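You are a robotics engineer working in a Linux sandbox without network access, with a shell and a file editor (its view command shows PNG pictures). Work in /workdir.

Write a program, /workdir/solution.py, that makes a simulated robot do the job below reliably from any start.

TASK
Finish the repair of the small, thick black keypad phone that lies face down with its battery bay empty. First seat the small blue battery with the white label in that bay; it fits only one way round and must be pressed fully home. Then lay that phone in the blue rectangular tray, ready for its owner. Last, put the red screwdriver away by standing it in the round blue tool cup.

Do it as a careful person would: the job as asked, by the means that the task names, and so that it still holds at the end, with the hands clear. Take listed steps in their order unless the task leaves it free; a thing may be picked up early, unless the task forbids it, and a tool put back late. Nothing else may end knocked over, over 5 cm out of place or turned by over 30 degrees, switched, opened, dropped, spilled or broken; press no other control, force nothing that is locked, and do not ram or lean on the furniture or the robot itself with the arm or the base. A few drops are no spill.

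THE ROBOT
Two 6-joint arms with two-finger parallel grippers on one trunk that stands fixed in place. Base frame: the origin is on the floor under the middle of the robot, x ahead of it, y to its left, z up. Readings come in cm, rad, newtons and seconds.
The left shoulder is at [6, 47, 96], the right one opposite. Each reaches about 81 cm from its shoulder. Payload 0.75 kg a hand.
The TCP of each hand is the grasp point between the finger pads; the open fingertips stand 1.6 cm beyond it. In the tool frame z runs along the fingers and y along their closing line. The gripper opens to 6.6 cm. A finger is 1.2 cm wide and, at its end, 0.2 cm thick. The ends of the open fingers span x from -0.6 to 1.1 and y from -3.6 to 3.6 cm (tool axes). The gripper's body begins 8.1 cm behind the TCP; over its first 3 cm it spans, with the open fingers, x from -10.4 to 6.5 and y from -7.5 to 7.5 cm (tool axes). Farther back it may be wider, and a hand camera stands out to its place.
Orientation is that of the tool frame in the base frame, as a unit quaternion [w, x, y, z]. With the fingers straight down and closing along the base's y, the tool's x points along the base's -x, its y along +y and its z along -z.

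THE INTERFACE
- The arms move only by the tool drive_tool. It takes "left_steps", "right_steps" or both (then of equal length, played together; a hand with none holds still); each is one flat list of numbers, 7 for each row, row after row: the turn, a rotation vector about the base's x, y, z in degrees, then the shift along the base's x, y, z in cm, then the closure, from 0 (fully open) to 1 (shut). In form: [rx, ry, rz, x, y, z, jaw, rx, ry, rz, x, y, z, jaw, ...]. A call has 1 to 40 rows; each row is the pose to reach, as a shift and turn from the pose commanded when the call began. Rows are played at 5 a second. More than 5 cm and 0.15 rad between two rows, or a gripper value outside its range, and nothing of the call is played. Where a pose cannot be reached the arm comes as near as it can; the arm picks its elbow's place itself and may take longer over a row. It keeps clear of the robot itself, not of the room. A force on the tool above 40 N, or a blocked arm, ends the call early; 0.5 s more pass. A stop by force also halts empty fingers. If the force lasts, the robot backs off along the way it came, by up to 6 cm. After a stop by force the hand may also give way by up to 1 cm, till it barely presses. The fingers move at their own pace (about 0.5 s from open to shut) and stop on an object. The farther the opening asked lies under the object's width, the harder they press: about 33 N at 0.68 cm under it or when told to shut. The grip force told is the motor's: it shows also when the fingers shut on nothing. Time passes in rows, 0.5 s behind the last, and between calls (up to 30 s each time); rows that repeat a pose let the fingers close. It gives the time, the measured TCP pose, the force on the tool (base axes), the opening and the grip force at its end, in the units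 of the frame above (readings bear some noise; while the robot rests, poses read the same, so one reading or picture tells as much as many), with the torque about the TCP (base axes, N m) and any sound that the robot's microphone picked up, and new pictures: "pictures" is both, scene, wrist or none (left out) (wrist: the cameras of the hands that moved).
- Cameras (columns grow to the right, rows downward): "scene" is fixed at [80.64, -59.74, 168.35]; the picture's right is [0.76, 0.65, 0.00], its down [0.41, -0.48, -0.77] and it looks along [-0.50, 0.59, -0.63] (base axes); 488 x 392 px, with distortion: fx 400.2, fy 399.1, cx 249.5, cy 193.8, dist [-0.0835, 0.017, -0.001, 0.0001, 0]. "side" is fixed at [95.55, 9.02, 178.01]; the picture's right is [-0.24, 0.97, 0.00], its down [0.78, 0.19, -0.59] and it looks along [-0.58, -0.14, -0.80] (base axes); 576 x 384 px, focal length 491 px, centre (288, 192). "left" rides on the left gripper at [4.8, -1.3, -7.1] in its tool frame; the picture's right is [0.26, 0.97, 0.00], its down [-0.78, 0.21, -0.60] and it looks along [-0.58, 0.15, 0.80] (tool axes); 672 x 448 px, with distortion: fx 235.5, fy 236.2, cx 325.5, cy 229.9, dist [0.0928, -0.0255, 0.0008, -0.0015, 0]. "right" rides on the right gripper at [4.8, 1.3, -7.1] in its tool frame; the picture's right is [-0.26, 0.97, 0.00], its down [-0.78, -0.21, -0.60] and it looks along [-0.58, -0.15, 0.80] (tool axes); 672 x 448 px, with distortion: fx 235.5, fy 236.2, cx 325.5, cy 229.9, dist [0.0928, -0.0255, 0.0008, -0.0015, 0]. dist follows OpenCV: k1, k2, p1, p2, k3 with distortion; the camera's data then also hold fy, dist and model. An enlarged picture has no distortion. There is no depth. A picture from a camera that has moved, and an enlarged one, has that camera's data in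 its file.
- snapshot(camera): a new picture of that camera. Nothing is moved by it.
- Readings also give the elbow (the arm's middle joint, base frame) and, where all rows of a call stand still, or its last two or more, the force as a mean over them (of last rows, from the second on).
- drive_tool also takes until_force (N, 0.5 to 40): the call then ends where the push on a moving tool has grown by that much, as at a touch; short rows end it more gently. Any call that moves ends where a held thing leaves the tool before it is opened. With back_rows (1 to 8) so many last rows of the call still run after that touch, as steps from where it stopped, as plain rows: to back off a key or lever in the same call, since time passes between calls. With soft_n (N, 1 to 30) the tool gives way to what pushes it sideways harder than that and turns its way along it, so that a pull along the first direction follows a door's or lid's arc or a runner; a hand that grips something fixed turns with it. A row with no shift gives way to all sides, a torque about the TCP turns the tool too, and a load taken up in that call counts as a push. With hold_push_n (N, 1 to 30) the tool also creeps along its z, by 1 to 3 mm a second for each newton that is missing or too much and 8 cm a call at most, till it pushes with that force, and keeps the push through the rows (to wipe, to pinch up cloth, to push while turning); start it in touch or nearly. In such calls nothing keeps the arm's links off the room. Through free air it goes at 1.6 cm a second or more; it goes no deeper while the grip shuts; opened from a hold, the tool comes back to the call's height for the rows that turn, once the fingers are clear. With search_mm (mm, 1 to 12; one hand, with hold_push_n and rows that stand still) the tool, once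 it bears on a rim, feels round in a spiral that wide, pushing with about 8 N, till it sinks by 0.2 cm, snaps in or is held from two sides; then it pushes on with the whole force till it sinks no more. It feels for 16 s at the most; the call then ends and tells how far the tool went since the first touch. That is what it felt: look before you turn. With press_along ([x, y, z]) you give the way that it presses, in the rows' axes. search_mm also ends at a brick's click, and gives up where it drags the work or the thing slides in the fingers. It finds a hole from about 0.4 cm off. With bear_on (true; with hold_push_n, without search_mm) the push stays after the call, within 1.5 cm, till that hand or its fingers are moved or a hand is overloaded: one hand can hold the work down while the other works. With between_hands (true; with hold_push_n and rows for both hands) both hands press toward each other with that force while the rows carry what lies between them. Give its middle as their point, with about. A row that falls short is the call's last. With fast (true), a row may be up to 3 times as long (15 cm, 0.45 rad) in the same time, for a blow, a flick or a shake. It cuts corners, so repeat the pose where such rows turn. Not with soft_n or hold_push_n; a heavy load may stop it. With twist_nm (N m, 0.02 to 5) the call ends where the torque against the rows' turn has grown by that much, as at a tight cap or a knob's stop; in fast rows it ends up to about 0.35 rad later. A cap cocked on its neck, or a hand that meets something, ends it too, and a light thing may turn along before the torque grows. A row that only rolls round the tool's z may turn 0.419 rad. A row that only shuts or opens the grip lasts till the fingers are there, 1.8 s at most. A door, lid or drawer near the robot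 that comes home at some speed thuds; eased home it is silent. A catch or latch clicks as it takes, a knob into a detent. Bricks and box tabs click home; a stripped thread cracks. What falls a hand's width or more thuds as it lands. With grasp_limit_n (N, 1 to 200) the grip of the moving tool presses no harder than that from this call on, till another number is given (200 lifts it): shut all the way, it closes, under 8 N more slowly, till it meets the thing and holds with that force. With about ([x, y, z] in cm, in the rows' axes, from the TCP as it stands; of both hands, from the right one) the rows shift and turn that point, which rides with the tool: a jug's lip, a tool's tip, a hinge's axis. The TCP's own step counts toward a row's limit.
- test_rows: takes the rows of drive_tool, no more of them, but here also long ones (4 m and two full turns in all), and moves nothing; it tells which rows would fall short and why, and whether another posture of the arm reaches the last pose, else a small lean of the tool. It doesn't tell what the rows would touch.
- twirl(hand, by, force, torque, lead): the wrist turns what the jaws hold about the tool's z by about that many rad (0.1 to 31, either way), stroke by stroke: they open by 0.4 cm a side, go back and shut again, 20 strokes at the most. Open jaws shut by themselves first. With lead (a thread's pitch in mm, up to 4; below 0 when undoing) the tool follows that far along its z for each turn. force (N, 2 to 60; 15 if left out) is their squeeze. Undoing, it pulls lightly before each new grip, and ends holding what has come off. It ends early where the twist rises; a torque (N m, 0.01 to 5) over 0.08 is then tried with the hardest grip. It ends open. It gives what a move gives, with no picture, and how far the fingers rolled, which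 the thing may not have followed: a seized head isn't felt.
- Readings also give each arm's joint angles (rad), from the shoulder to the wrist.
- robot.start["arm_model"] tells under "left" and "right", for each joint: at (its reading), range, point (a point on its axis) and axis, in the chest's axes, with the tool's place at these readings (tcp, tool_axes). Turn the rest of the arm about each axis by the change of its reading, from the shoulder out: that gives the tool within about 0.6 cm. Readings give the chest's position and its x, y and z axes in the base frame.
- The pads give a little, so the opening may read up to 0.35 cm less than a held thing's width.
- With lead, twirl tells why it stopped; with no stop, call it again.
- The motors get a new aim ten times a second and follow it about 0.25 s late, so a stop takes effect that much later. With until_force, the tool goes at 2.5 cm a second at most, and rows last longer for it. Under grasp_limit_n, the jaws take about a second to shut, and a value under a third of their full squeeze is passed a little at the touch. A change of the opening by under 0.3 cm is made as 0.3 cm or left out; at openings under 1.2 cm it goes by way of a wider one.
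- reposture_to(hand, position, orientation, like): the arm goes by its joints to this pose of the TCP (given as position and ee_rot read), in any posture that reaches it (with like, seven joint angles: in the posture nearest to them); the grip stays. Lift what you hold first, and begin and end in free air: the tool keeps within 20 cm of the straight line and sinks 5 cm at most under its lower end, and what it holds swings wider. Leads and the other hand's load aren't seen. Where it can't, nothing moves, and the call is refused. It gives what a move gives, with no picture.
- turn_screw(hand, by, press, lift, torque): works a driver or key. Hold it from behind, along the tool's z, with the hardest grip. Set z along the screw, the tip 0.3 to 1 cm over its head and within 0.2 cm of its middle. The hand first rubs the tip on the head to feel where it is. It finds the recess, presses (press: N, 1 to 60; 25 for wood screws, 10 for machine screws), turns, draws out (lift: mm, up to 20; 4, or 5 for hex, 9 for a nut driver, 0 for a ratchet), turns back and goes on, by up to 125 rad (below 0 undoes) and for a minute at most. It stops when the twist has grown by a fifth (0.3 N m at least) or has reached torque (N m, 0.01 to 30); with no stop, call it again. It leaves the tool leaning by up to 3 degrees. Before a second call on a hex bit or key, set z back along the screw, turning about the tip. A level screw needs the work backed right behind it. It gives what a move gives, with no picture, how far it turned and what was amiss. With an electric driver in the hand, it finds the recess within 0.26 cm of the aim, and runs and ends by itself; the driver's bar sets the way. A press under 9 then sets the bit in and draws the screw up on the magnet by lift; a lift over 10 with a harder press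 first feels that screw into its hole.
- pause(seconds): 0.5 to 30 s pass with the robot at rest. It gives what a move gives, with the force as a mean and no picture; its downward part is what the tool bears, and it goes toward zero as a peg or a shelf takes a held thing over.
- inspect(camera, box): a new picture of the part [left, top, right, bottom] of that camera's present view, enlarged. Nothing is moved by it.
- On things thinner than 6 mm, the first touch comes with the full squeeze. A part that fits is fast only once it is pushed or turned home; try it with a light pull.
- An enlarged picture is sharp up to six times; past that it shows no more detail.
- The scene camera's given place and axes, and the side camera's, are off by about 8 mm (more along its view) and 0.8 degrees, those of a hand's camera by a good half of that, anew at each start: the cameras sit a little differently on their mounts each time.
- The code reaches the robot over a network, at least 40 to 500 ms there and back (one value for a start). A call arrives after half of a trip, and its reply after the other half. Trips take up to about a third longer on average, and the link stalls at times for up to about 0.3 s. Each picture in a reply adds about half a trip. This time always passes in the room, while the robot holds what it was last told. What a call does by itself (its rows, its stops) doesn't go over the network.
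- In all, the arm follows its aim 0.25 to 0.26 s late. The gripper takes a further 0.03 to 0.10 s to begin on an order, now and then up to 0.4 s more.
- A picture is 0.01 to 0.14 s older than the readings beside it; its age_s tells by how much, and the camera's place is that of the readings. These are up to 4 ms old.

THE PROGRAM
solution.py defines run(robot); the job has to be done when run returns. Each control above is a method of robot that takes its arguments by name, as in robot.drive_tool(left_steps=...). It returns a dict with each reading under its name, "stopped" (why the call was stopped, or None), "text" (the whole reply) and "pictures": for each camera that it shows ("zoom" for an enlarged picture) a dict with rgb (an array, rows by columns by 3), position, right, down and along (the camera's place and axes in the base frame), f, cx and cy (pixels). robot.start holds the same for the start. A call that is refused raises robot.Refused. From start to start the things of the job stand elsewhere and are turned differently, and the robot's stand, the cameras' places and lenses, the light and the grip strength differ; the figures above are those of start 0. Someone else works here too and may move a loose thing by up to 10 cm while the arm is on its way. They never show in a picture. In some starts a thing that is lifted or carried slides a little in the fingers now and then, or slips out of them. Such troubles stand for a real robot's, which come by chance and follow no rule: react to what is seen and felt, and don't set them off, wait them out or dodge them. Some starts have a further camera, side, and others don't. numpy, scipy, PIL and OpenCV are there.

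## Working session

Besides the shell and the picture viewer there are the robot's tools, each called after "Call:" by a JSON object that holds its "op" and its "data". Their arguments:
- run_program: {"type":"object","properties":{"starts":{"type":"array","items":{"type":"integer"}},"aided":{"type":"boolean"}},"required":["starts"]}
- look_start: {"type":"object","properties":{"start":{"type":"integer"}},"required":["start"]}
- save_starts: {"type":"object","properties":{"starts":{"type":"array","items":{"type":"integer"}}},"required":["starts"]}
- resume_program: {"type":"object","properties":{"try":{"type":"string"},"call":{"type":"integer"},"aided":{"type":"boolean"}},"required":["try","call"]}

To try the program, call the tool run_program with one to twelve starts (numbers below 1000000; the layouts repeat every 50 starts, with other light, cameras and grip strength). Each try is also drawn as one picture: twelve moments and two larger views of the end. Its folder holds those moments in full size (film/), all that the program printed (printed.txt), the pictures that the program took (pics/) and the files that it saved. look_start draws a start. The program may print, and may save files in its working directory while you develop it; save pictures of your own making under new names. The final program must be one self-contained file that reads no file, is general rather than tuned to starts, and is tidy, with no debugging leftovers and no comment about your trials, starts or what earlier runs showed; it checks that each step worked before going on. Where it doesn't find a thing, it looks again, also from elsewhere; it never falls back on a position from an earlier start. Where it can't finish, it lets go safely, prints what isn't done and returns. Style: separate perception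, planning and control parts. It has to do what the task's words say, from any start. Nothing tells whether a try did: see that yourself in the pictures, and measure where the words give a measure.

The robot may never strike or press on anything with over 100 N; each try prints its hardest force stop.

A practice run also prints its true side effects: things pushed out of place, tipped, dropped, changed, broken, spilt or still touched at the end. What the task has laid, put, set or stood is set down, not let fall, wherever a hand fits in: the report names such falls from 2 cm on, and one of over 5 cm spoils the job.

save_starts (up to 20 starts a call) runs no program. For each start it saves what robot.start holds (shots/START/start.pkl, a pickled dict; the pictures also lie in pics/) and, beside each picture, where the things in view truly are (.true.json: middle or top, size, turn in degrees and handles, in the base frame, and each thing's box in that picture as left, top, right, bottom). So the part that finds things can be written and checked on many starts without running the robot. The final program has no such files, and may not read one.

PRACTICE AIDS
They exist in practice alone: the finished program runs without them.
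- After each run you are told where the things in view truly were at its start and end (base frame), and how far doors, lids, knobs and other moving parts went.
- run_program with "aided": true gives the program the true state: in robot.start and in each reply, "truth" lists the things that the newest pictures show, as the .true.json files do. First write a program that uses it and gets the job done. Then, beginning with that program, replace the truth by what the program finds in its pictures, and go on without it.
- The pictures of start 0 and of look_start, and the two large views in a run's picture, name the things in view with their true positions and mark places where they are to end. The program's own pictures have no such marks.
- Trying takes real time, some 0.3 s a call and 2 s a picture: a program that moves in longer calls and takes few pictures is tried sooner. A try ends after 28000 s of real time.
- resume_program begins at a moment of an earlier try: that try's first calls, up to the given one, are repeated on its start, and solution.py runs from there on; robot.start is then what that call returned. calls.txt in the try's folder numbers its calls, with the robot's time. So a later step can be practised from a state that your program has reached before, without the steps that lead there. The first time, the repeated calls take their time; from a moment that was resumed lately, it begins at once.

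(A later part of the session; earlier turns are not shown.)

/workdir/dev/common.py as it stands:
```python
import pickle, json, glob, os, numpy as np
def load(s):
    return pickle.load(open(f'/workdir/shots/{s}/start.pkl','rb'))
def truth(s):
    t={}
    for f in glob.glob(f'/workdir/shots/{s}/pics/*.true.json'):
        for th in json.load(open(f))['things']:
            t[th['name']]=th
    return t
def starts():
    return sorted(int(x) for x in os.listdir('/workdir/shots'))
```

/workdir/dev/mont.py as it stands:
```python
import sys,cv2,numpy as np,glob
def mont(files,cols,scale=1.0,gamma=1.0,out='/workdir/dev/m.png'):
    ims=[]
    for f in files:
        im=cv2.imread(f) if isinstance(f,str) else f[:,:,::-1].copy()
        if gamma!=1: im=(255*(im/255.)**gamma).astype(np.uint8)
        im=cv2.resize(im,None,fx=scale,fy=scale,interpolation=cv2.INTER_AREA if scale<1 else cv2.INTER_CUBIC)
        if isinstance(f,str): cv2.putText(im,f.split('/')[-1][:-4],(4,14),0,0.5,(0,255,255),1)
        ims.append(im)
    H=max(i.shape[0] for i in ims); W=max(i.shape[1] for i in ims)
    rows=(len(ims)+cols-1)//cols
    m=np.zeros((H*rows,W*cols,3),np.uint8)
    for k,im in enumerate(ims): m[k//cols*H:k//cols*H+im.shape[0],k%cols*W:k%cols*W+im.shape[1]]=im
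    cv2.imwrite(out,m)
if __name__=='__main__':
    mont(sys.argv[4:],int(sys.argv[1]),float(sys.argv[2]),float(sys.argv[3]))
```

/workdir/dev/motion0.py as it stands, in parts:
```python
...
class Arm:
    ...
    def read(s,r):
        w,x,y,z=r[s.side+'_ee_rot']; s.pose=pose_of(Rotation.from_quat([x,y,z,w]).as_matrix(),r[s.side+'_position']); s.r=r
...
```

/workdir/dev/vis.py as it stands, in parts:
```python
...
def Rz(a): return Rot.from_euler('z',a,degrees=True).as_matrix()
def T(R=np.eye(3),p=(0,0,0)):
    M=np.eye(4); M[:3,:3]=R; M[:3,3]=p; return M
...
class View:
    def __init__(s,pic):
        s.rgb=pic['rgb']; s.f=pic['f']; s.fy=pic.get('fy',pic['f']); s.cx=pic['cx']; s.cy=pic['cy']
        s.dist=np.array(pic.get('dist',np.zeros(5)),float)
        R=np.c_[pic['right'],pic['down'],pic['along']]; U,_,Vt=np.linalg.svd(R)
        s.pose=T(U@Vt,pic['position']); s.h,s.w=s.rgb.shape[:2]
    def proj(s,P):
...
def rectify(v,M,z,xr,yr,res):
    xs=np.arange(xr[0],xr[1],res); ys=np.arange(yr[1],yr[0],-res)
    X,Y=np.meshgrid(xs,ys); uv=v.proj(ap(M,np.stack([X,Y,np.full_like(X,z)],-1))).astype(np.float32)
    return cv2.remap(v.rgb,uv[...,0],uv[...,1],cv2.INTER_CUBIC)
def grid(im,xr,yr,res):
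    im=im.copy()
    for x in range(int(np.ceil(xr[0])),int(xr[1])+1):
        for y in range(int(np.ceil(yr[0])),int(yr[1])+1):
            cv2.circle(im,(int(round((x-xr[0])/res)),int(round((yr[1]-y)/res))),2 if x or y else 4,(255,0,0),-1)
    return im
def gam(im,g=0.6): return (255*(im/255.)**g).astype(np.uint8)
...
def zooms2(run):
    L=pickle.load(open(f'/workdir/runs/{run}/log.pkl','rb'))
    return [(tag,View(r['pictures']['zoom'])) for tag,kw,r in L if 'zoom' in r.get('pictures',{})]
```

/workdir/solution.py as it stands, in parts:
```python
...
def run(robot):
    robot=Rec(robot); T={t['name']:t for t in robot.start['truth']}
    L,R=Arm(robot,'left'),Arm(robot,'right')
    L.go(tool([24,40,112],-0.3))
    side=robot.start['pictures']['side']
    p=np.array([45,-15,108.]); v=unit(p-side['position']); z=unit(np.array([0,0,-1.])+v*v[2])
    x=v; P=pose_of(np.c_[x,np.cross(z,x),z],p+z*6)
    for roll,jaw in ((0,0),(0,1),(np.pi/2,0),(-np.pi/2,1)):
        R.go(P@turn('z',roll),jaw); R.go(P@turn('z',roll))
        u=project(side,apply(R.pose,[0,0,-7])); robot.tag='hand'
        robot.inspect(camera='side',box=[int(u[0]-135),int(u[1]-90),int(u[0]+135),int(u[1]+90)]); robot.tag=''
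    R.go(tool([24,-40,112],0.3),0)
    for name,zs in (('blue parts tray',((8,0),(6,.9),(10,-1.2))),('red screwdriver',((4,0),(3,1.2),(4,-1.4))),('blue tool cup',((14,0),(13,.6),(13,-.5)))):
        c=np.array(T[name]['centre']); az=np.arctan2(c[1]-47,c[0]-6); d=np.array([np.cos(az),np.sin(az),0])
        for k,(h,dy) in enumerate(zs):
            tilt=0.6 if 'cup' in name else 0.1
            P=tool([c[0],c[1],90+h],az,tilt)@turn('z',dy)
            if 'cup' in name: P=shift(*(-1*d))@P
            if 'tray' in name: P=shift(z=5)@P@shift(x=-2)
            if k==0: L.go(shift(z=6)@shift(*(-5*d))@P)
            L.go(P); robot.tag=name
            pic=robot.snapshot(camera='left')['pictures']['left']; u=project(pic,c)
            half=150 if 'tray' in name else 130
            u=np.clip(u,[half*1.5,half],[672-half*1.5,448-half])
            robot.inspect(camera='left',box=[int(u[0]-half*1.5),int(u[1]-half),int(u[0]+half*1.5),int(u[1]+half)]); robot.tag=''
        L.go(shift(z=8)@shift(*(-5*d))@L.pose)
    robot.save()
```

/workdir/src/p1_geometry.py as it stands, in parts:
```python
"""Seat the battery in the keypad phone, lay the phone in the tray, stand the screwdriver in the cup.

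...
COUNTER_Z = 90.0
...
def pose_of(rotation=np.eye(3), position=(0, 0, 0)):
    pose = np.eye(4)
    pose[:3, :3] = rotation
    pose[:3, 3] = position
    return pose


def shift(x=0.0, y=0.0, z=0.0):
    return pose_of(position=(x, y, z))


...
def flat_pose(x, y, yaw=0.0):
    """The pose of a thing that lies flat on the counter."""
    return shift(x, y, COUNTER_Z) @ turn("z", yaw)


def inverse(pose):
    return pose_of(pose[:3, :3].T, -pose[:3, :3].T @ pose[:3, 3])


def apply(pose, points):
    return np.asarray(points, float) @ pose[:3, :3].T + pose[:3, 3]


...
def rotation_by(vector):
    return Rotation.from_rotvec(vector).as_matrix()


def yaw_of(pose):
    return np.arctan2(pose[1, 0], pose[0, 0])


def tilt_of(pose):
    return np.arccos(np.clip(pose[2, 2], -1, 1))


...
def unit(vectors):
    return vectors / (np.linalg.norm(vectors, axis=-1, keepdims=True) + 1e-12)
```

View /workdir/dev/m.png

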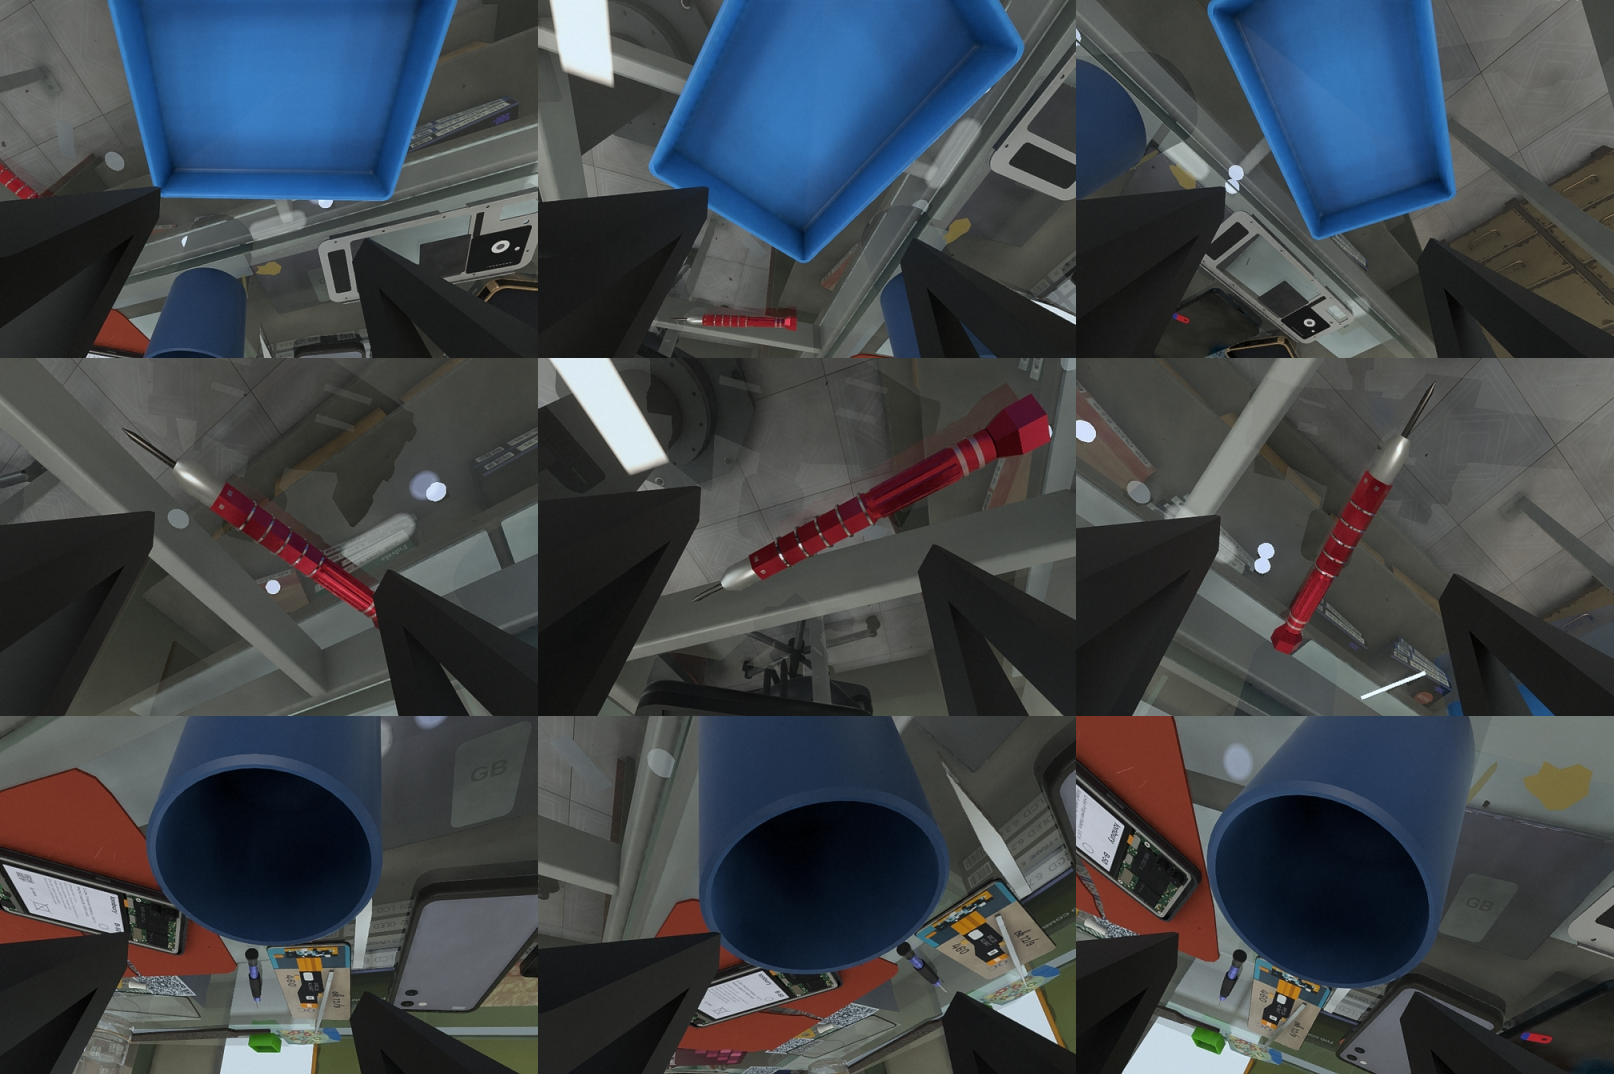

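```bash
cd /workdir/dev; python3 - <<'E'
from vis import *
from common import *
from mont import mont
Z=zooms2('010_start11')[7:10]
W=T(Rz(105-90),[38.2,4.3,90])
ims=[]
for t,v in Z:
    ims.append(grid(gam(rectify(v,np.linalg.inv(v.pose)@W,0.5,(-7,8),(-1.8,1.8),0.0125),0.7),(-7,8),(-1.8,1.8),0.0125))
a=np.vstack(ims)
b=[]
for h in ('left','right'):
    S=np.array([load(s)['pictures'][h]['rgb'][130:300,200:480] for s in range(0,50,10)])
    b.append(np.hstack([gam(x) for x in S[:4]]))
b=np.vstack(b); b=np.pad(b,((0,0),(0,a.shape[1]-b.shape[1]),(0,0)))
mont([np.vstack([a,b])],1)
E
```

```text
(no output)
```

View /workdir/dev/m.png

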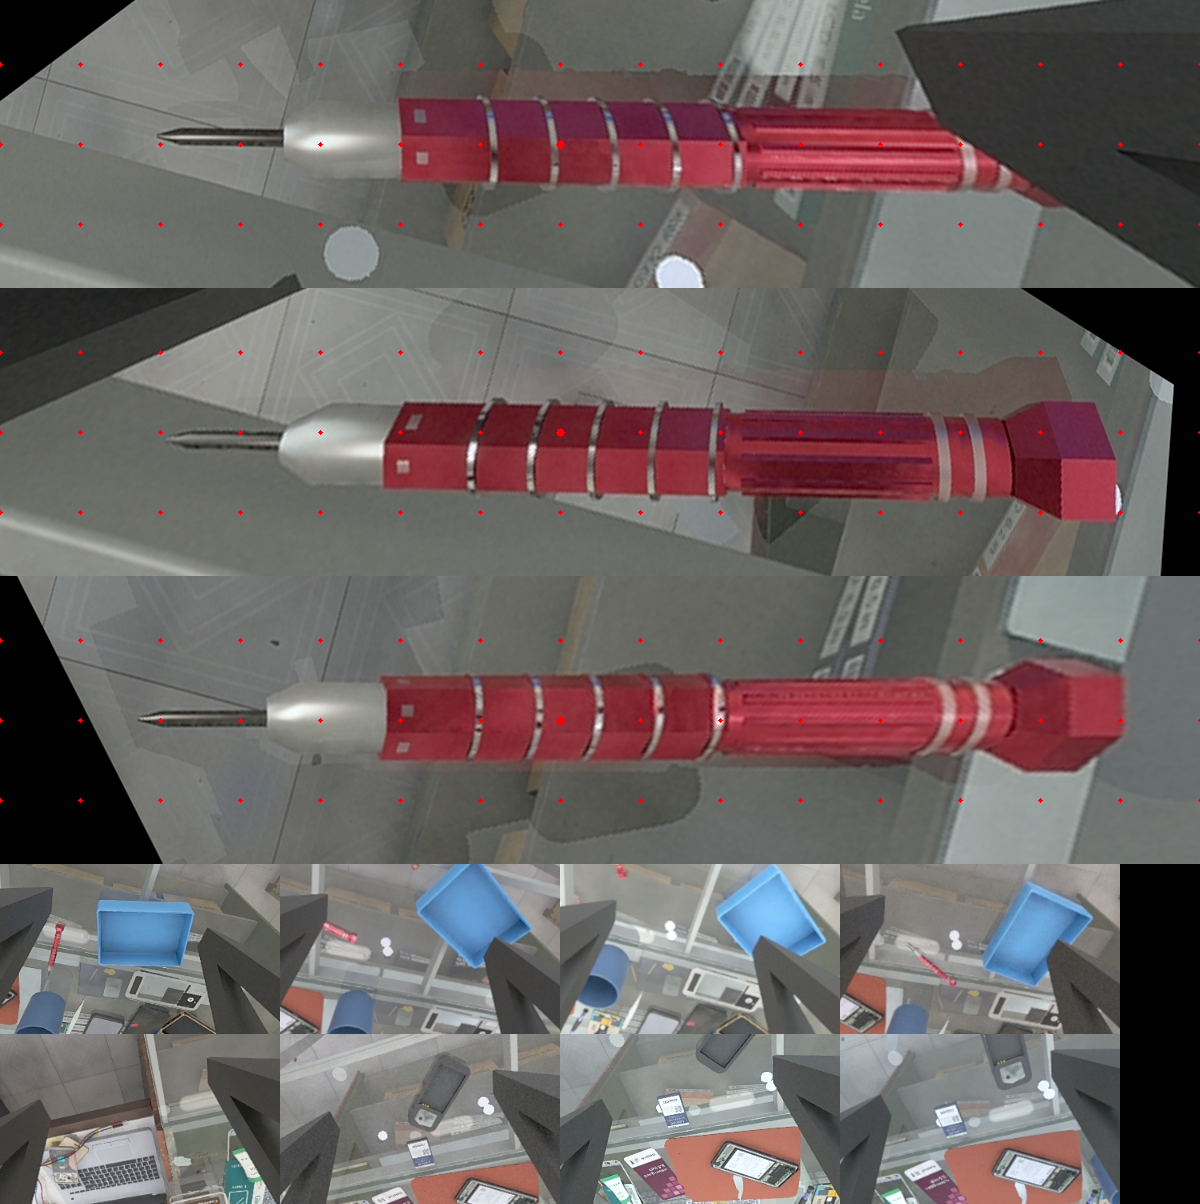

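```bash
cd /workdir
cat > src/p2_perception.py <<'E'
# ---------------------------------------------------------------- perception: pictures

class View:
    """A picture with its camera. `hidden` marks the pixels that something near covers."""

    def __init__(self, picture, mount=np.eye(4)):
        self.rgb = np.asarray(picture["rgb"], np.float32)
        self.size = np.array(self.rgb.shape[1::-1])
        self.focal = np.array([picture["f"], picture.get("fy", picture["f"])])
        self.centre = np.array([picture["cx"], picture["cy"]]) - 0.5
        self.distortion = np.array(picture.get("dist", np.zeros(5)), float)
        axes = np.column_stack([picture["right"], picture["down"], picture["along"]])
        self.pose = pose_of(Rotation.from_matrix(axes).as_matrix(), picture["position"]) @ mount
        self.hidden = np.zeros(self.rgb.shape[:2], np.uint8)
        self._images = {}

    @property
    def eye(self):
        return self.pose[:3, 3]

    def project(self, points):
        local = apply(inverse(self.pose), points)
        plane = np.clip(local[..., :2] / np.maximum(local[..., 2:], 1e-3), -20, 20)
        x, y = plane[..., 0], plane[..., 1]
        k1, k2, p1, p2, k3 = self.distortion
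        square = np.minimum(x * x + y * y, 3.0)
        gain = 1 + square * (k1 + square * (k2 + square * k3))
        bent = np.stack([x * gain + 2 * p1 * x * y + p2 * (square + 2 * x * x),
                         y * gain + 2 * p2 * x * y + p1 * (square + 2 * y * y)], -1)
        return bent * self.focal + self.centre

    def shows(self, pixels, border=3):
        inside = np.all((pixels >= border) & (pixels <= self.size - 1 - border), axis=-1)
        index = np.clip(np.round(pixels), 0, self.size - 1).astype(int)
        return inside & (self.hidden[index[..., 1], index[..., 0]] == 0)

    def hide(self, points, margin=0.15):
        """Mark what lies behind the convex hull of these points as hidden."""
        points = points[apply(inverse(self.pose), points)[:, 2] > 0.5]
        if len(points) > 2:
            hull = cv2.convexHull(np.round(self.project(points)).astype(np.int32))
            cv2.fillPoly(self.hidden, [hull], 1)
            cv2.polylines(self.hidden, [hull], True, 1, int(2 * margin * self.scale(points)) + 1)

    def scale(self, points):
        """Pixels to the cm at these points."""
        return self.focal[0] / max(np.median(apply(inverse(self.pose), points)[..., 2]), 2.0)

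    def image(self, channel, blur):
        """The picture's brightness, redness or blueness, blurred by so many pixels."""
        blur = round(2 * blur) / 2
        if (channel, blur) not in self._images:
            weights = {"light": (0.4, 0.45, 0.15), "red": (1, -1, 0), "blue": (-1, 0, 1)}[channel]
            plain = self.rgb @ np.float32(weights)
            self._images[channel, blur] = cv2.GaussianBlur(plain, (0, 0), blur) if blur else plain
        return self._images[channel, blur]

    def sample(self, channel, pixels, blur):
        pixels = pixels.astype(np.float32)
        return cv2.remap(self.image(channel, blur), pixels[..., 0], pixels[..., 1], cv2.INTER_LINEAR,
                         borderMode=cv2.BORDER_REPLICATE)

    def level(self, channel, pixels, blur):
        """A channel on a scale that depends little on the exposure."""
        light = self.sample("light", pixels, blur)
        if channel == "light":
            return np.log(np.maximum(light, 0) + 15)
        return np.clip(self.sample(channel, pixels, blur) / (light + 15), 0, 1)


# ---------------------------------------------------------------- perception: shapes

def line(a, b, polarity, spacing=0.3):
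    """Edge samples, a row each: point, direction, polarity (1: higher on the left, 0: either)."""
    a, b = np.array(a, float), np.array(b, float)
    count = max(1, int(round(np.linalg.norm(b - a) / spacing)))
    points = a + np.outer((np.arange(count) + 0.5) / count, b - a)
    return np.column_stack([points, np.tile(unit(b - a), (count, 1)), np.full(count, polarity)])


def chain(corners, polarity, spacing=0.3):
    return np.vstack([line(a, b, polarity, spacing) for a, b in zip(corners, np.roll(corners, -1, 0))])


def ring(x, y, z, radius, count):
    angles = np.arange(count) * 2 * np.pi / count
    return np.column_stack([x + radius * np.cos(angles), y + radius * np.sin(angles), np.full(count, z)])


def box(xs, ys, zs):
    return np.array(list(itertools.product(xs, ys, zs)), float)


def silhouette(corners, eye, spacing):
    """The outline of a convex body that stands out from its background."""
    along = unit(corners.mean(0) - eye)
    right = unit(np.cross(along, (0.3, 0.9, 0.31)))
    rays = corners - eye
    flat = np.column_stack([rays @ right, rays @ np.cross(right, along)]) / np.maximum(rays @ along, 0.1)[:, None]
    return chain(corners[cv2.convexHull(np.float32(flat * 1000), returnPoints=False)[:, 0]], 1, spacing)


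def within(x, y, half_width, low, high, radius=0.0):
    """Which points lie in a rectangle with rounded corners."""
    dx = np.maximum(np.abs(x) - half_width + radius, 0)
    dy = np.maximum(np.abs(y - (low + high) / 2) - (high - low) / 2 + radius, 0)
    return np.hypot(dx, dy) <= radius


class Shape:
    """What a thing looks like. Its origin is under its middle, z is up and y runs along it.

    `paint` gives the look from above for the coarse search (NaN: unknown), in the planes `layers`;
    `edges` gives the edges seen from a point, for the fine fit.
    """
    channel = "light"
    yaws = np.radians(np.arange(0, 360, 8))
    grain = 0.2
    contrast = 0.15
    least_match = 0.45
    least_support = 0.6
    search_widths = (0.5, 0.3, 0.2, 0.12, 0.06, 0.04)

    def coloured_right(self, view, pose):
        return True


class Battery(Shape):
    """The contacts are at +y, beside the blue part of the label."""
    name = "battery"
    corners = box((-1.95, 1.95), (-3.2, 3.2), (0, 0.5))
    layers = (0.5,)
    top = 0.5

    def paint(self, x, y):
        white = within(x, y, 1.78, -2.93, 0.5) | (y > 2.76)
        print_ = within(x + 0.97, y, 0.6, -1.0, 0.2) | within(x, y, 1.2, -2.4, -1.85)
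        return np.where(within(x, y, 1.95, -3.2, 3.2), white - 0.45 * print_, np.nan)

    def edges(self, eye):
        z = self.top
        edges = [line((-1.6, -2.93, z), (1.6, -2.93, z), 1), line((1.78, -2.7, z), (1.78, 0.3, z), 1),
                 line((1.6, 0.505, z), (-1.6, 0.505, z), 1), line((-1.78, 0.3, z), (-1.78, -2.7, z), 1),
                 line((-1.8, 2.757, z), (1.8, 2.757, z), 1, 0.2)]
        for x in (0.6, 1.004, 1.408):
            edges += [line((x - 0.138, 2.95, z), (x - 0.138, 3.13, z), 1), line((x + 0.138, 2.95, z), (x + 0.138, 3.13, z), -1)]
        return np.vstack(edges)

    def coloured_right(self, view, pose):
        def blueness(ys):
            pixels = view.project(apply(pose, box(np.linspace(-1.7, 1.7, 8), ys, [self.top])))
            seen = view.shows(pixels, 0)
            return np.median(view.level("blue", pixels[None], 0.5)[0][seen]) if seen.any() else np.nan
        return not blueness((0.7, 1.5, 2.1)) - blueness((-1.3, -1.5, -2.7)) < 0.1


class Phone(Shape):
    """The camera hump with its silver plate is at +y; the bay's pins stand against the hump."""
    name = "phone"
    corners = box((-2.6, 2.6), (-6.1, 6.1), (0, 1.4))
    layers = (1.35,)
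    rim, floor, hump = 1.25, 0.75, 1.4
    bay_half_width, bay_foot = 2.15, -4.94
    seat = shift(0, -1.55, 0.75)
    plate = np.array([(-1.5, 2.59), (1.5, 2.59), (1.6, 4.7), (0.4, 5.3), (-1.6, 5.0)])
    lens = (0.7, 4.19)
    contrast = 0.1

    def paint(self, x, y):
        following = np.roll(self.plate, -1, 0)
        on_plate = np.all([(b[0] - a[0]) * (y - a[1]) >= (b[1] - a[1]) * (x - a[0]) for a, b in zip(self.plate, following)], 0)
        bright = on_plate & (np.hypot(x - self.lens[0], y - self.lens[1]) > 0.32)
        return np.where(within(x, y, 2.55, -6.05, 6.05, 1.0), bright, np.nan)

    def body_edges(self, eye):
        z = self.hump
        edges = [line((-1.25, 2.59, z), (1.25, 2.59, z), 1, 0.2), line((1.51, 2.8, z), (1.595, 4.5, z), 1, 0.2),
                 line((1.4, 4.8, z), (0.55, 5.22, z), 1, 0.2), line((0.2, 5.27, z), (-1.3, 5.04, z), 1, 0.2),
                 line((-1.58, 4.7, z), (-1.5, 2.8, z), 1, 0.2), chain(ring(*self.lens, z + 0.035, 0.325, 10), -1)]
        for side in (-1, 1):
            if side * eye[0] < 2.6:
                edges.append(line((side * 2.6, -4.8, self.rim), (side * 2.6, 4.8, self.rim), 0, 0.5))
            if side * eye[1] < 6.1:
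                edges.append(line((-1.5, side * 6.1, self.rim), (1.5, side * 6.1, self.rim), 0, 0.5))
        return edges

    def edges(self, eye):
        edges = self.body_edges(eye)
        for side in (-1, 1):
            x = side * self.bay_half_width
            if self.bay_half_width - side * eye[0] > 0.15 * eye[2]:
                edges += [line((x, -4.6, self.rim), (x, 1.5, self.rim), -side, 0.5), line((x, -4.6, self.floor), (x, 1.2, self.floor), side, 0.7)]
        if eye[1] - self.bay_foot > 0.15 * eye[2]:
            edges += [line((-1.8, self.bay_foot, self.rim), (1.8, self.bay_foot, self.rim), -1, 0.5),
                      line((-1.6, self.bay_foot, self.floor), (1.6, self.bay_foot, self.floor), 1, 0.7)]
        return np.vstack(edges)

    def coloured_right(self, view, pose):
        pixels = view.project(apply(pose, box((-2.0, 0.0, 2.0), (2.2, 5.6), [self.hump])))[None]
        return np.median(view.level("red", pixels, 0.5) + view.level("blue", pixels, 0.5)) < 0.3


class Tray(Shape):
    name = "tray"
    corners = box((-5.0, 5.0), (-7.0, 7.0), (0, 3.5))
    layers = (0.0, 3.5)
    channel = "blue"
    yaws = np.radians(np.arange(0, 180, 10))
    grain = 0.5
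    search_widths = (1.5, 1.0, 0.5, 0.3, 0.15, 0.1)
    floor = 0.25

    def paint(self, x, y):
        return np.where(within(x, y, 7.5, -9.5, 9.5), within(x, y, 5.0, -7.0, 7.0), np.nan)

    def edges(self, eye):
        return silhouette(self.corners, eye, 0.6)

    def coloured_right(self, view, pose):
        return filled(self, view, pose, box(np.linspace(-4, 4, 5), np.linspace(-6, 6, 7), [3.5]), 0.5)


class Cup(Shape):
    name = "cup"
    radius, height, floor = 3.75, 8.5, 0.4
    corners = np.vstack([ring(0, 0, 0, radius, 32), ring(0, 0, height, radius, 32)])
    layers = (0.0, 4.25, 8.5)
    channel = "blue"
    yaws = (0.0,)
    grain = 0.4
    least_match = 0.35
    search_widths = (1.5, 1.0, 0.5, 0.3, 0.15, 0.1)

    def paint(self, x, y):
        return np.where(np.hypot(x, y) < 6.0, np.hypot(x, y) < self.radius, np.nan)

    def edges(self, eye):
        return silhouette(self.corners, eye, 0.6)

    def coloured_right(self, view, pose):
        return filled(self, view, pose, np.vstack([ring(0, 0, z, 2.6, 8) for z in (1, 4, 7.5)]), 0.2)


class Screwdriver(Shape):
    """The origin is on its axis; the tip is at +y, the wider cap at -y."""
    name = "screwdriver"
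    radius, tip = 0.47, 5.15
    corners = box((-0.6, 0.6), (-6.35, 5.15), (-0.5, 0.6))
    rest_height = 0.55
    layers = (0.0,)
    channel = "red"
    yaws = np.radians(np.arange(0, 360, 6))
    cap = np.vstack([ring(0, 0, y, r, 12)[:, [0, 2, 1]] for y, r in ((-5.15, 0.45), (-5.65, 0.66), (-6.35, 0.66))])
    search_widths = (0.6, 0.4, 0.25, 0.15, 0.1, 0.08)

    def paint(self, x, y):
        red = within(x, y, 0.5, -5.2, 2.35) | within(x, y, 0.7, -6.35, -5.4)
        return np.where(within(x, y, 1.8, -7.6, 4.5), red, np.nan)

    def edges(self, eye):
        up = unit(eye * (1, 0, 1)) * self.radius
        right = np.cross((0, 1, 0), up)
        front, back = np.array([0, 2.35, 0]), np.array([0, -5.1, 0])
        cap = silhouette(self.cap, eye, 0.15)
        return np.vstack([line(back + right, front + right, 1), line(front - right, back - right, 1),
                          line(front + 0.9 * up + 0.6 * right, front + 0.9 * up - 0.6 * right, 1, 0.1), cap[cap[:, 1] < -5.3]])

    def coloured_right(self, view, pose):
        return filled(self, view, pose, box([0], np.linspace(-6, 2, 17), [0]), 0.4)


def filled(shape, view, pose, points, least):
    """Whether most of these points of a shape show its colour."""
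    pixels = view.project(apply(pose, points))
    levels = view.level(shape.channel, pixels[None], 0.5)[0][view.shows(pixels, 0)]
    return len(levels) > 0 and np.mean(levels > least) > 0.7


Shape.rest_height = 0.0
BATTERY, PHONE, TRAY, CUP, SCREWDRIVER = Battery(), Phone(), Tray(), Cup(), Screwdriver()


# ---------------------------------------------------------------- perception: search and fit

@dataclass
class Sighting:
    pose: np.ndarray
    support: float
    seen: float
    match: float = 0.0


def propose(shape, view, area, count=4):
    """Likely flat poses in an area (x0, x1, y0, y1), by masked correlation in top views of the picture."""
    reach = np.linalg.norm(shape.corners[:, :2], axis=1).max() + 2.5
    half = int(reach / shape.grain)
    xs = np.arange(area[0] - half * shape.grain, area[1] + reach, shape.grain)
    ys = np.arange(area[2] - half * shape.grain, area[3] + reach, shape.grain)
    size = [fft.next_fast_len(len(axis), True) for axis in (xs, ys)]
    tops = []
    for height in shape.layers:
        points = np.stack(np.broadcast_arrays(xs[:, None], ys, COUNTER_Z + shape.rest_height + height), -1)
        pixels = view.project(points)
        valid = np.float32(view.shows(pixels, 0))
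        if not valid.any():
            return []
        level = view.level(shape.channel, pixels, 0.4 * shape.grain * view.scale(points[valid > 0]))
        level = (level - level[valid > 0].mean()) * valid
        tops.append([fft.rfft2(layer, size) for layer in (valid, level, level * level)])

    def correlate(spectrum, kernel):
        return fft.irfft2(spectrum * kernel, size)[:len(xs) - 2 * half, :len(ys) - 2 * half]

    offsets = np.arange(-half, half + 1) * shape.grain
    scores = []
    for yaw in shape.yaws:
        cos, sin = np.cos(yaw), np.sin(yaw)
        paint = shape.paint(cos * offsets[:, None] + sin * offsets, cos * offsets - sin * offsets[:, None])
        mask = np.float32(~np.isnan(paint))
        paint = np.float32(np.nan_to_num(paint - np.nanmean(paint)))
        ones, plain, square = (np.conj(fft.rfft2(layer, size)) for layer in (mask, paint, paint * paint))
        score = 0
        for valid, level, level_square in tops:
            pixels = np.maximum(correlate(valid, ones), 1)
            level_sum, paint_sum = correlate(level, ones), correlate(valid, plain)
            level_spread = np.maximum(correlate(level_square, ones) - level_sum ** 2 / pixels, 0) + pixels * 0.08 ** 2
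            paint_spread = np.maximum(correlate(valid, square) - paint_sum ** 2 / pixels, 0.7 * np.sum(paint * paint))
            shared = correlate(level, plain) - level_sum * paint_sum / pixels
            score = score + shared / np.sqrt(level_spread * paint_spread) * (pixels > 0.5 * mask.sum())
        scores.append(score / len(tops))
    scores = np.array(scores)
    peaks = np.argwhere((scores == ndimage.maximum_filter(scores, (5, 9, 9), mode=("wrap", "nearest", "nearest")))
                        & (scores > shape.least_match))
    peaks = sorted(map(tuple, peaks), key=lambda peak: -scores[peak])[:count]
    return [(flat_pose(xs[i + half], ys[j + half], shape.yaws[k]) @ shift(z=shape.rest_height), float(scores[k, i, j]))
            for k, i, j in peaks]


def measure_edges(shape, view, pose, width):
    """For the visible edge samples: their points, picture normals, nearest edge pixels and whether one was found."""
    edges = shape.edges(apply(inverse(pose), view.eye))
    points = apply(pose, edges[:, :3])
    pixels = view.project(points)
    seen = view.shows(pixels)
    if seen.sum() < 8:
        return None
    edges, pixels, points = edges[seen], pixels[seen], points[seen]
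    tangents = unit(view.project(points + 0.01 * edges[:, 3:6] @ pose[:3, :3].T) - pixels)
    normals = tangents[:, ::-1] * (1, -1)
    scale = view.scale(points)
    radius = max(2.0, width * scale)
    blur = max(0.5, radius / 5)
    steps = np.linspace(-radius, radius, 25)
    across = pixels[:, None] + steps[:, None] * normals[:, None]
    slope = 0
    for along in np.linspace(-0.08, 0.08, 5) * scale:
        centre = across + along * tangents[:, None]
        offset = max(1.0, blur) * normals[:, None]
        slope = slope + (view.sample(shape.channel, centre + offset, blur) - view.sample(shape.channel, centre - offset, blur)) / 5
    polarity = edges[:, 6:]
    slope = np.where(polarity == 0, np.abs(slope), slope * polarity)
    inner = slope[:, 1:-1]
    crests = np.where((inner >= slope[:, :-2]) & (inner >= slope[:, 2:]), inner, 0)
    best = np.argmax(crests * np.exp(-(steps[1:-1] / radius) ** 2), axis=1)
    rows = np.arange(len(best))
    before, peak, after = slope[rows, best], slope[rows, best + 1], slope[rows, best + 2]
    between = np.clip(0.5 * (before - after) / np.minimum(before - 2 * peak + after, -1e-6), -0.5, 0.5)
    targets = pixels + (steps[best + 1] + between * (steps[1] - steps[0]))[:, None] * normals
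    found = crests[rows, best] > shape.contrast * (view.sample("light", targets[None], blur)[0] + 10)
    return edges[:, :3], normals, targets, found & view.shows(targets, 1), radius, seen.mean()


def nudged(pose, step):
    return pose @ pose_of(rotation_by(step[3:]), step[:3])


def fit(shape, views, guess, leeway=(3, 3, 1, 0.07, 0.07, 0.3), widths=None):
    """Fit a shape's pose to the edges in the views. `leeway` is how far the guess may be off."""
    step, leeway = np.zeros(6), np.array(leeway, float)
    for width in np.repeat(widths or shape.search_widths, 2):
        measured = [(view, measure_edges(shape, view, nudged(guess, step), width)) for view in views]
        measured = [(view, *edges) for view, edges in measured if edges]
        if not measured:
            return Sighting(guess, 0.0, 0.0)

        def misses(step):
            pose = nudged(guess, step)
            return np.concatenate([np.sum((view.project(apply(pose, points)) - targets) * normals, axis=1) / radius
                                   for view, points, normals, targets, _, radius, _ in measured])

        found = np.concatenate([edges[4] for edges in measured])
        miss = misses(step)
        slopes = np.column_stack([(misses(step + 1e-4 * axis) - miss) / 1e-4 for axis in np.eye(6)])
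        change = np.zeros(6)
        for softness in (0.6, 0.4, 0.25, 0.15):
            weights = found / (1 + ((miss + slopes @ change) / softness) ** 2) ** 2 / 0.5 ** 2
            normal = slopes.T @ (slopes * weights[:, None]) + np.diag(leeway ** -2)
            change = -np.linalg.solve(normal, slopes.T @ (weights * miss) + step / leeway ** 2)
        step = step + change
    support = np.mean(found & (np.abs(misses(step)) < 0.45))
    return Sighting(nudged(guess, step), float(support), max(edges[6] for edges in measured))


def search(shape, view, area):
    """The sightings of a shape in an area of the counter, the best first."""
    sightings = []
    for guess, match in propose(shape, view, area):
        sighting = fit(shape, [view], guess)
        sighting.match = match
        if shape.coloured_right(view, sighting.pose):
            sightings.append(sighting)
    return sorted(sightings, key=lambda sighting: -sighting.support - sighting.match)


E
cat > dev/lib.py <<'E'
import glob
for f in sorted(glob.glob('/workdir/src/p*.py')): exec(compile(open(f).read(),f,'exec'))
import pickle, json, os, sys, time
from mont import mont
np.set_printoptions(suppress=True,precision=2,linewidth=170)
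def overlay(view,items,g=0.7):
    im=(255*(view.rgb/255.)**g).astype(np.uint8).copy()
    im[view.hidden>0]=im[view.hidden>0]//2+np.uint8([0,50,0])
    for (shape,pose),c in zip(items,[(255,0,0),(255,255,0),(0,255,0),(0,255,255),(255,0,255)]*9):
        e=shape.edges(apply(inverse(pose),view.eye))
        for u in view.project(apply(pose,e[:,:3])):
            if abs(u).max()<3000: cv2.circle(im,(int(u[0]*16),int(u[1]*16)),12,c,-1,cv2.LINE_AA,4)
    return im
NAMES={'battery':'blue battery','phone':'keypad phone','tray':'blue parts tray','cup':'blue tool cup','screwdriver':'red screwdriver'}
def true_pose(t,shape):
    t=t.get(NAMES[shape.name])
    return None if t is None else flat_pose(*t['centre'][:2],np.radians(t['yaw']))@shift(z=shape.rest_height)
E
cd dev; cat > t_coarse.py <<'E'
from lib import *
from common import *
from multiprocessing import Pool
def one(s):
    d=load(s); t=truth(s); out=[]
    for cam in ('scene','side'):
        v=View(d['pictures'][cam])
        for sh in (BATTERY,PHONE,TRAY,CUP,SCREWDRIVER):
            P=true_pose(t,sh); t0=time.time()
            r=search(sh,v,(22,72,-42,42)); res=[]
            for x in r:
                e=np.linalg.norm((x.pose-P)[:2,3]) if P is not None else -1
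                a=(np.degrees(yaw_of(x.pose)-yaw_of(P))+180)%360-180 if P is not None else 0
                if sh is TRAY: a=(a+90)%180-90
                if sh is CUP: a=0
                res.append((e,a,x.match,x.support,x.pose[2,3]-90-sh.rest_height,np.degrees(tilt_of(x.pose))))
            out.append((s,cam,sh.name,res,time.time()-t0))
    return out
if __name__=='__main__':
    cv2.setNumThreads(1)
    with Pool(2) as p: O=sum(p.map(one,starts()[:int(sys.argv[1])]),[])
    pickle.dump(O,open('coarse.pkl','wb'))
    for n in NAMES:
        o=[x for x in O if x[2]==n]
        good=lambda r:r[0]<3.5 and abs(r[1])<15
        top=[x[3][0] for x in o if x[3] and good(x[3][0])]; bad=[r for x in o for r in x[3] if r[0]>3.5]
        print(n,'top ok',len(top),'/',len(o),'time %.2f'%np.mean([x[4] for x in o]),'err',np.percentile([r[0] for r in top],[50,100]),'match',np.percentile([r[2] for r in top],[0,10,50]),'support',np.percentile([r[3] for r in top],[0,10,50]),'| false match',np.percentile([r[2] for r in bad]or[0],[50,100]),'support',np.percentile([r[3] for r in bad]or[0],[50,100]))
        print('    fails:',[(x[0],x[1][:2],np.round(x[3][0][:4],1).tolist() if x[3] else None) for x in o if not(x[3] and good(x[3][0]))][:14])
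E
time OMP_NUM_THREADS=1 python3 t_coarse.py 50
```

```text
battery top ok 97 / 100 time 0.39 err [1.02 2.67] match [0.67 0.78 0.83] support [0.52 0.89 0.92] | false match [0.7  0.77] support [0.42 0.59]
    fails: [(32, 'sc', None), (34, 'sc', None), (41, 'si', None)]
phone top ok 63 / 100 time 0.43 err [1.05 2.12] match [0.64 0.67 0.73] support [0.76 0.82 0.88] | false match [0.68 0.8 ] support [0.33 0.66]
    fails: [(0, 'sc', [51.1, 23.9, 0.7, 0.5]), (1, 'sc', [23.4, 98.3, 0.6, 0.5]), (2, 'sc', [38.5, -131.9, 0.6, 0.5]), (3, 'si', [25.2, 83.1, 0.6, 0.3]), (4, 'si', [38.3, -54.4, 0.7, 0.3]), (5, 'sc', [50.2, 24.7, 0.7, 0.5]), (5, 'si', [32.2, 162.2, 0.7, 0.4]), (8, 'si', [26.2, -43.7, 0.7, 0.5]), (9, 'sc', [19.8, 16.1, 0.7, 0.3]), (10, 'si', [31.0, -137.9, 0.7, 0.3]), (11, 'sc', [43.5, 126.1, 0.7, 0.4]), (15, 'sc', [56.9, -136.2, 0.7, 0.4]), (15, 'si', [47.4, -126.6, 0.7, 0.6]), (16, 'sc', [28.4, -130.7, 0.6, 0.4])]
tray top ok 99 / 100 time 0.11 err [1.14 3.18] match [0.55 0.61 0.67] support [0.65 0.95 0.99] | false match [0.54 0.61] support [0.42 0.57]
    fails: [(35, 'sc', [5.3, -5.4, 0.6, 0.6])]
cup top ok 100 / 100 time 0.06 err [1.15 3.14] match [0.38 0.54 0.57] support [0.42 0.63 0.78] | false match [0.38 0.48] support [0.23 0.47]
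    fails: []
screwdriver top ok 70 / 100 time 0.58 err [1.27 2.71] match [0.67 0.76 0.82] support [0.57 0.74 0.87] | false match [0.51 0.86] support [0.5 1. ]
    fails: [(2, 'si', [4.4, -178.6, 0.8, 0.7]), (3, 'si', None), (4, 'si', [17.2, -37.6, 0.5, 0.5]), (9, 'sc', [3.7, -179.3, 0.8, 1.0]), (12, 'sc', [3.6, 178.6, 0.8, 0.7]), (12, 'si', [3.1, -178.2, 0.8, 0.8]), (13, 'sc', [4.2, 177.8, 0.8, 0.8]), (13, 'si', [4.1, 177.4, 0.8, 0.6]), (14, 'si', [35.9, -71.6, 0.5, 0.2]), (16, 'si', [3.2, -180.0, 0.9, 0.8]), (17, 'sc', [28.4, 14.6, 0.5, 0.5]), (19, 'sc', [2.4, -178.9, 0.8, 0.9]), (25, 'sc', [5.0, -178.8, 0.7, 1.0]), (25, 'si', [3.8, -179.5, 0.7, 0.9])]
real	1m28.331s
user	2m30.791s
sys	0m4.839s
```

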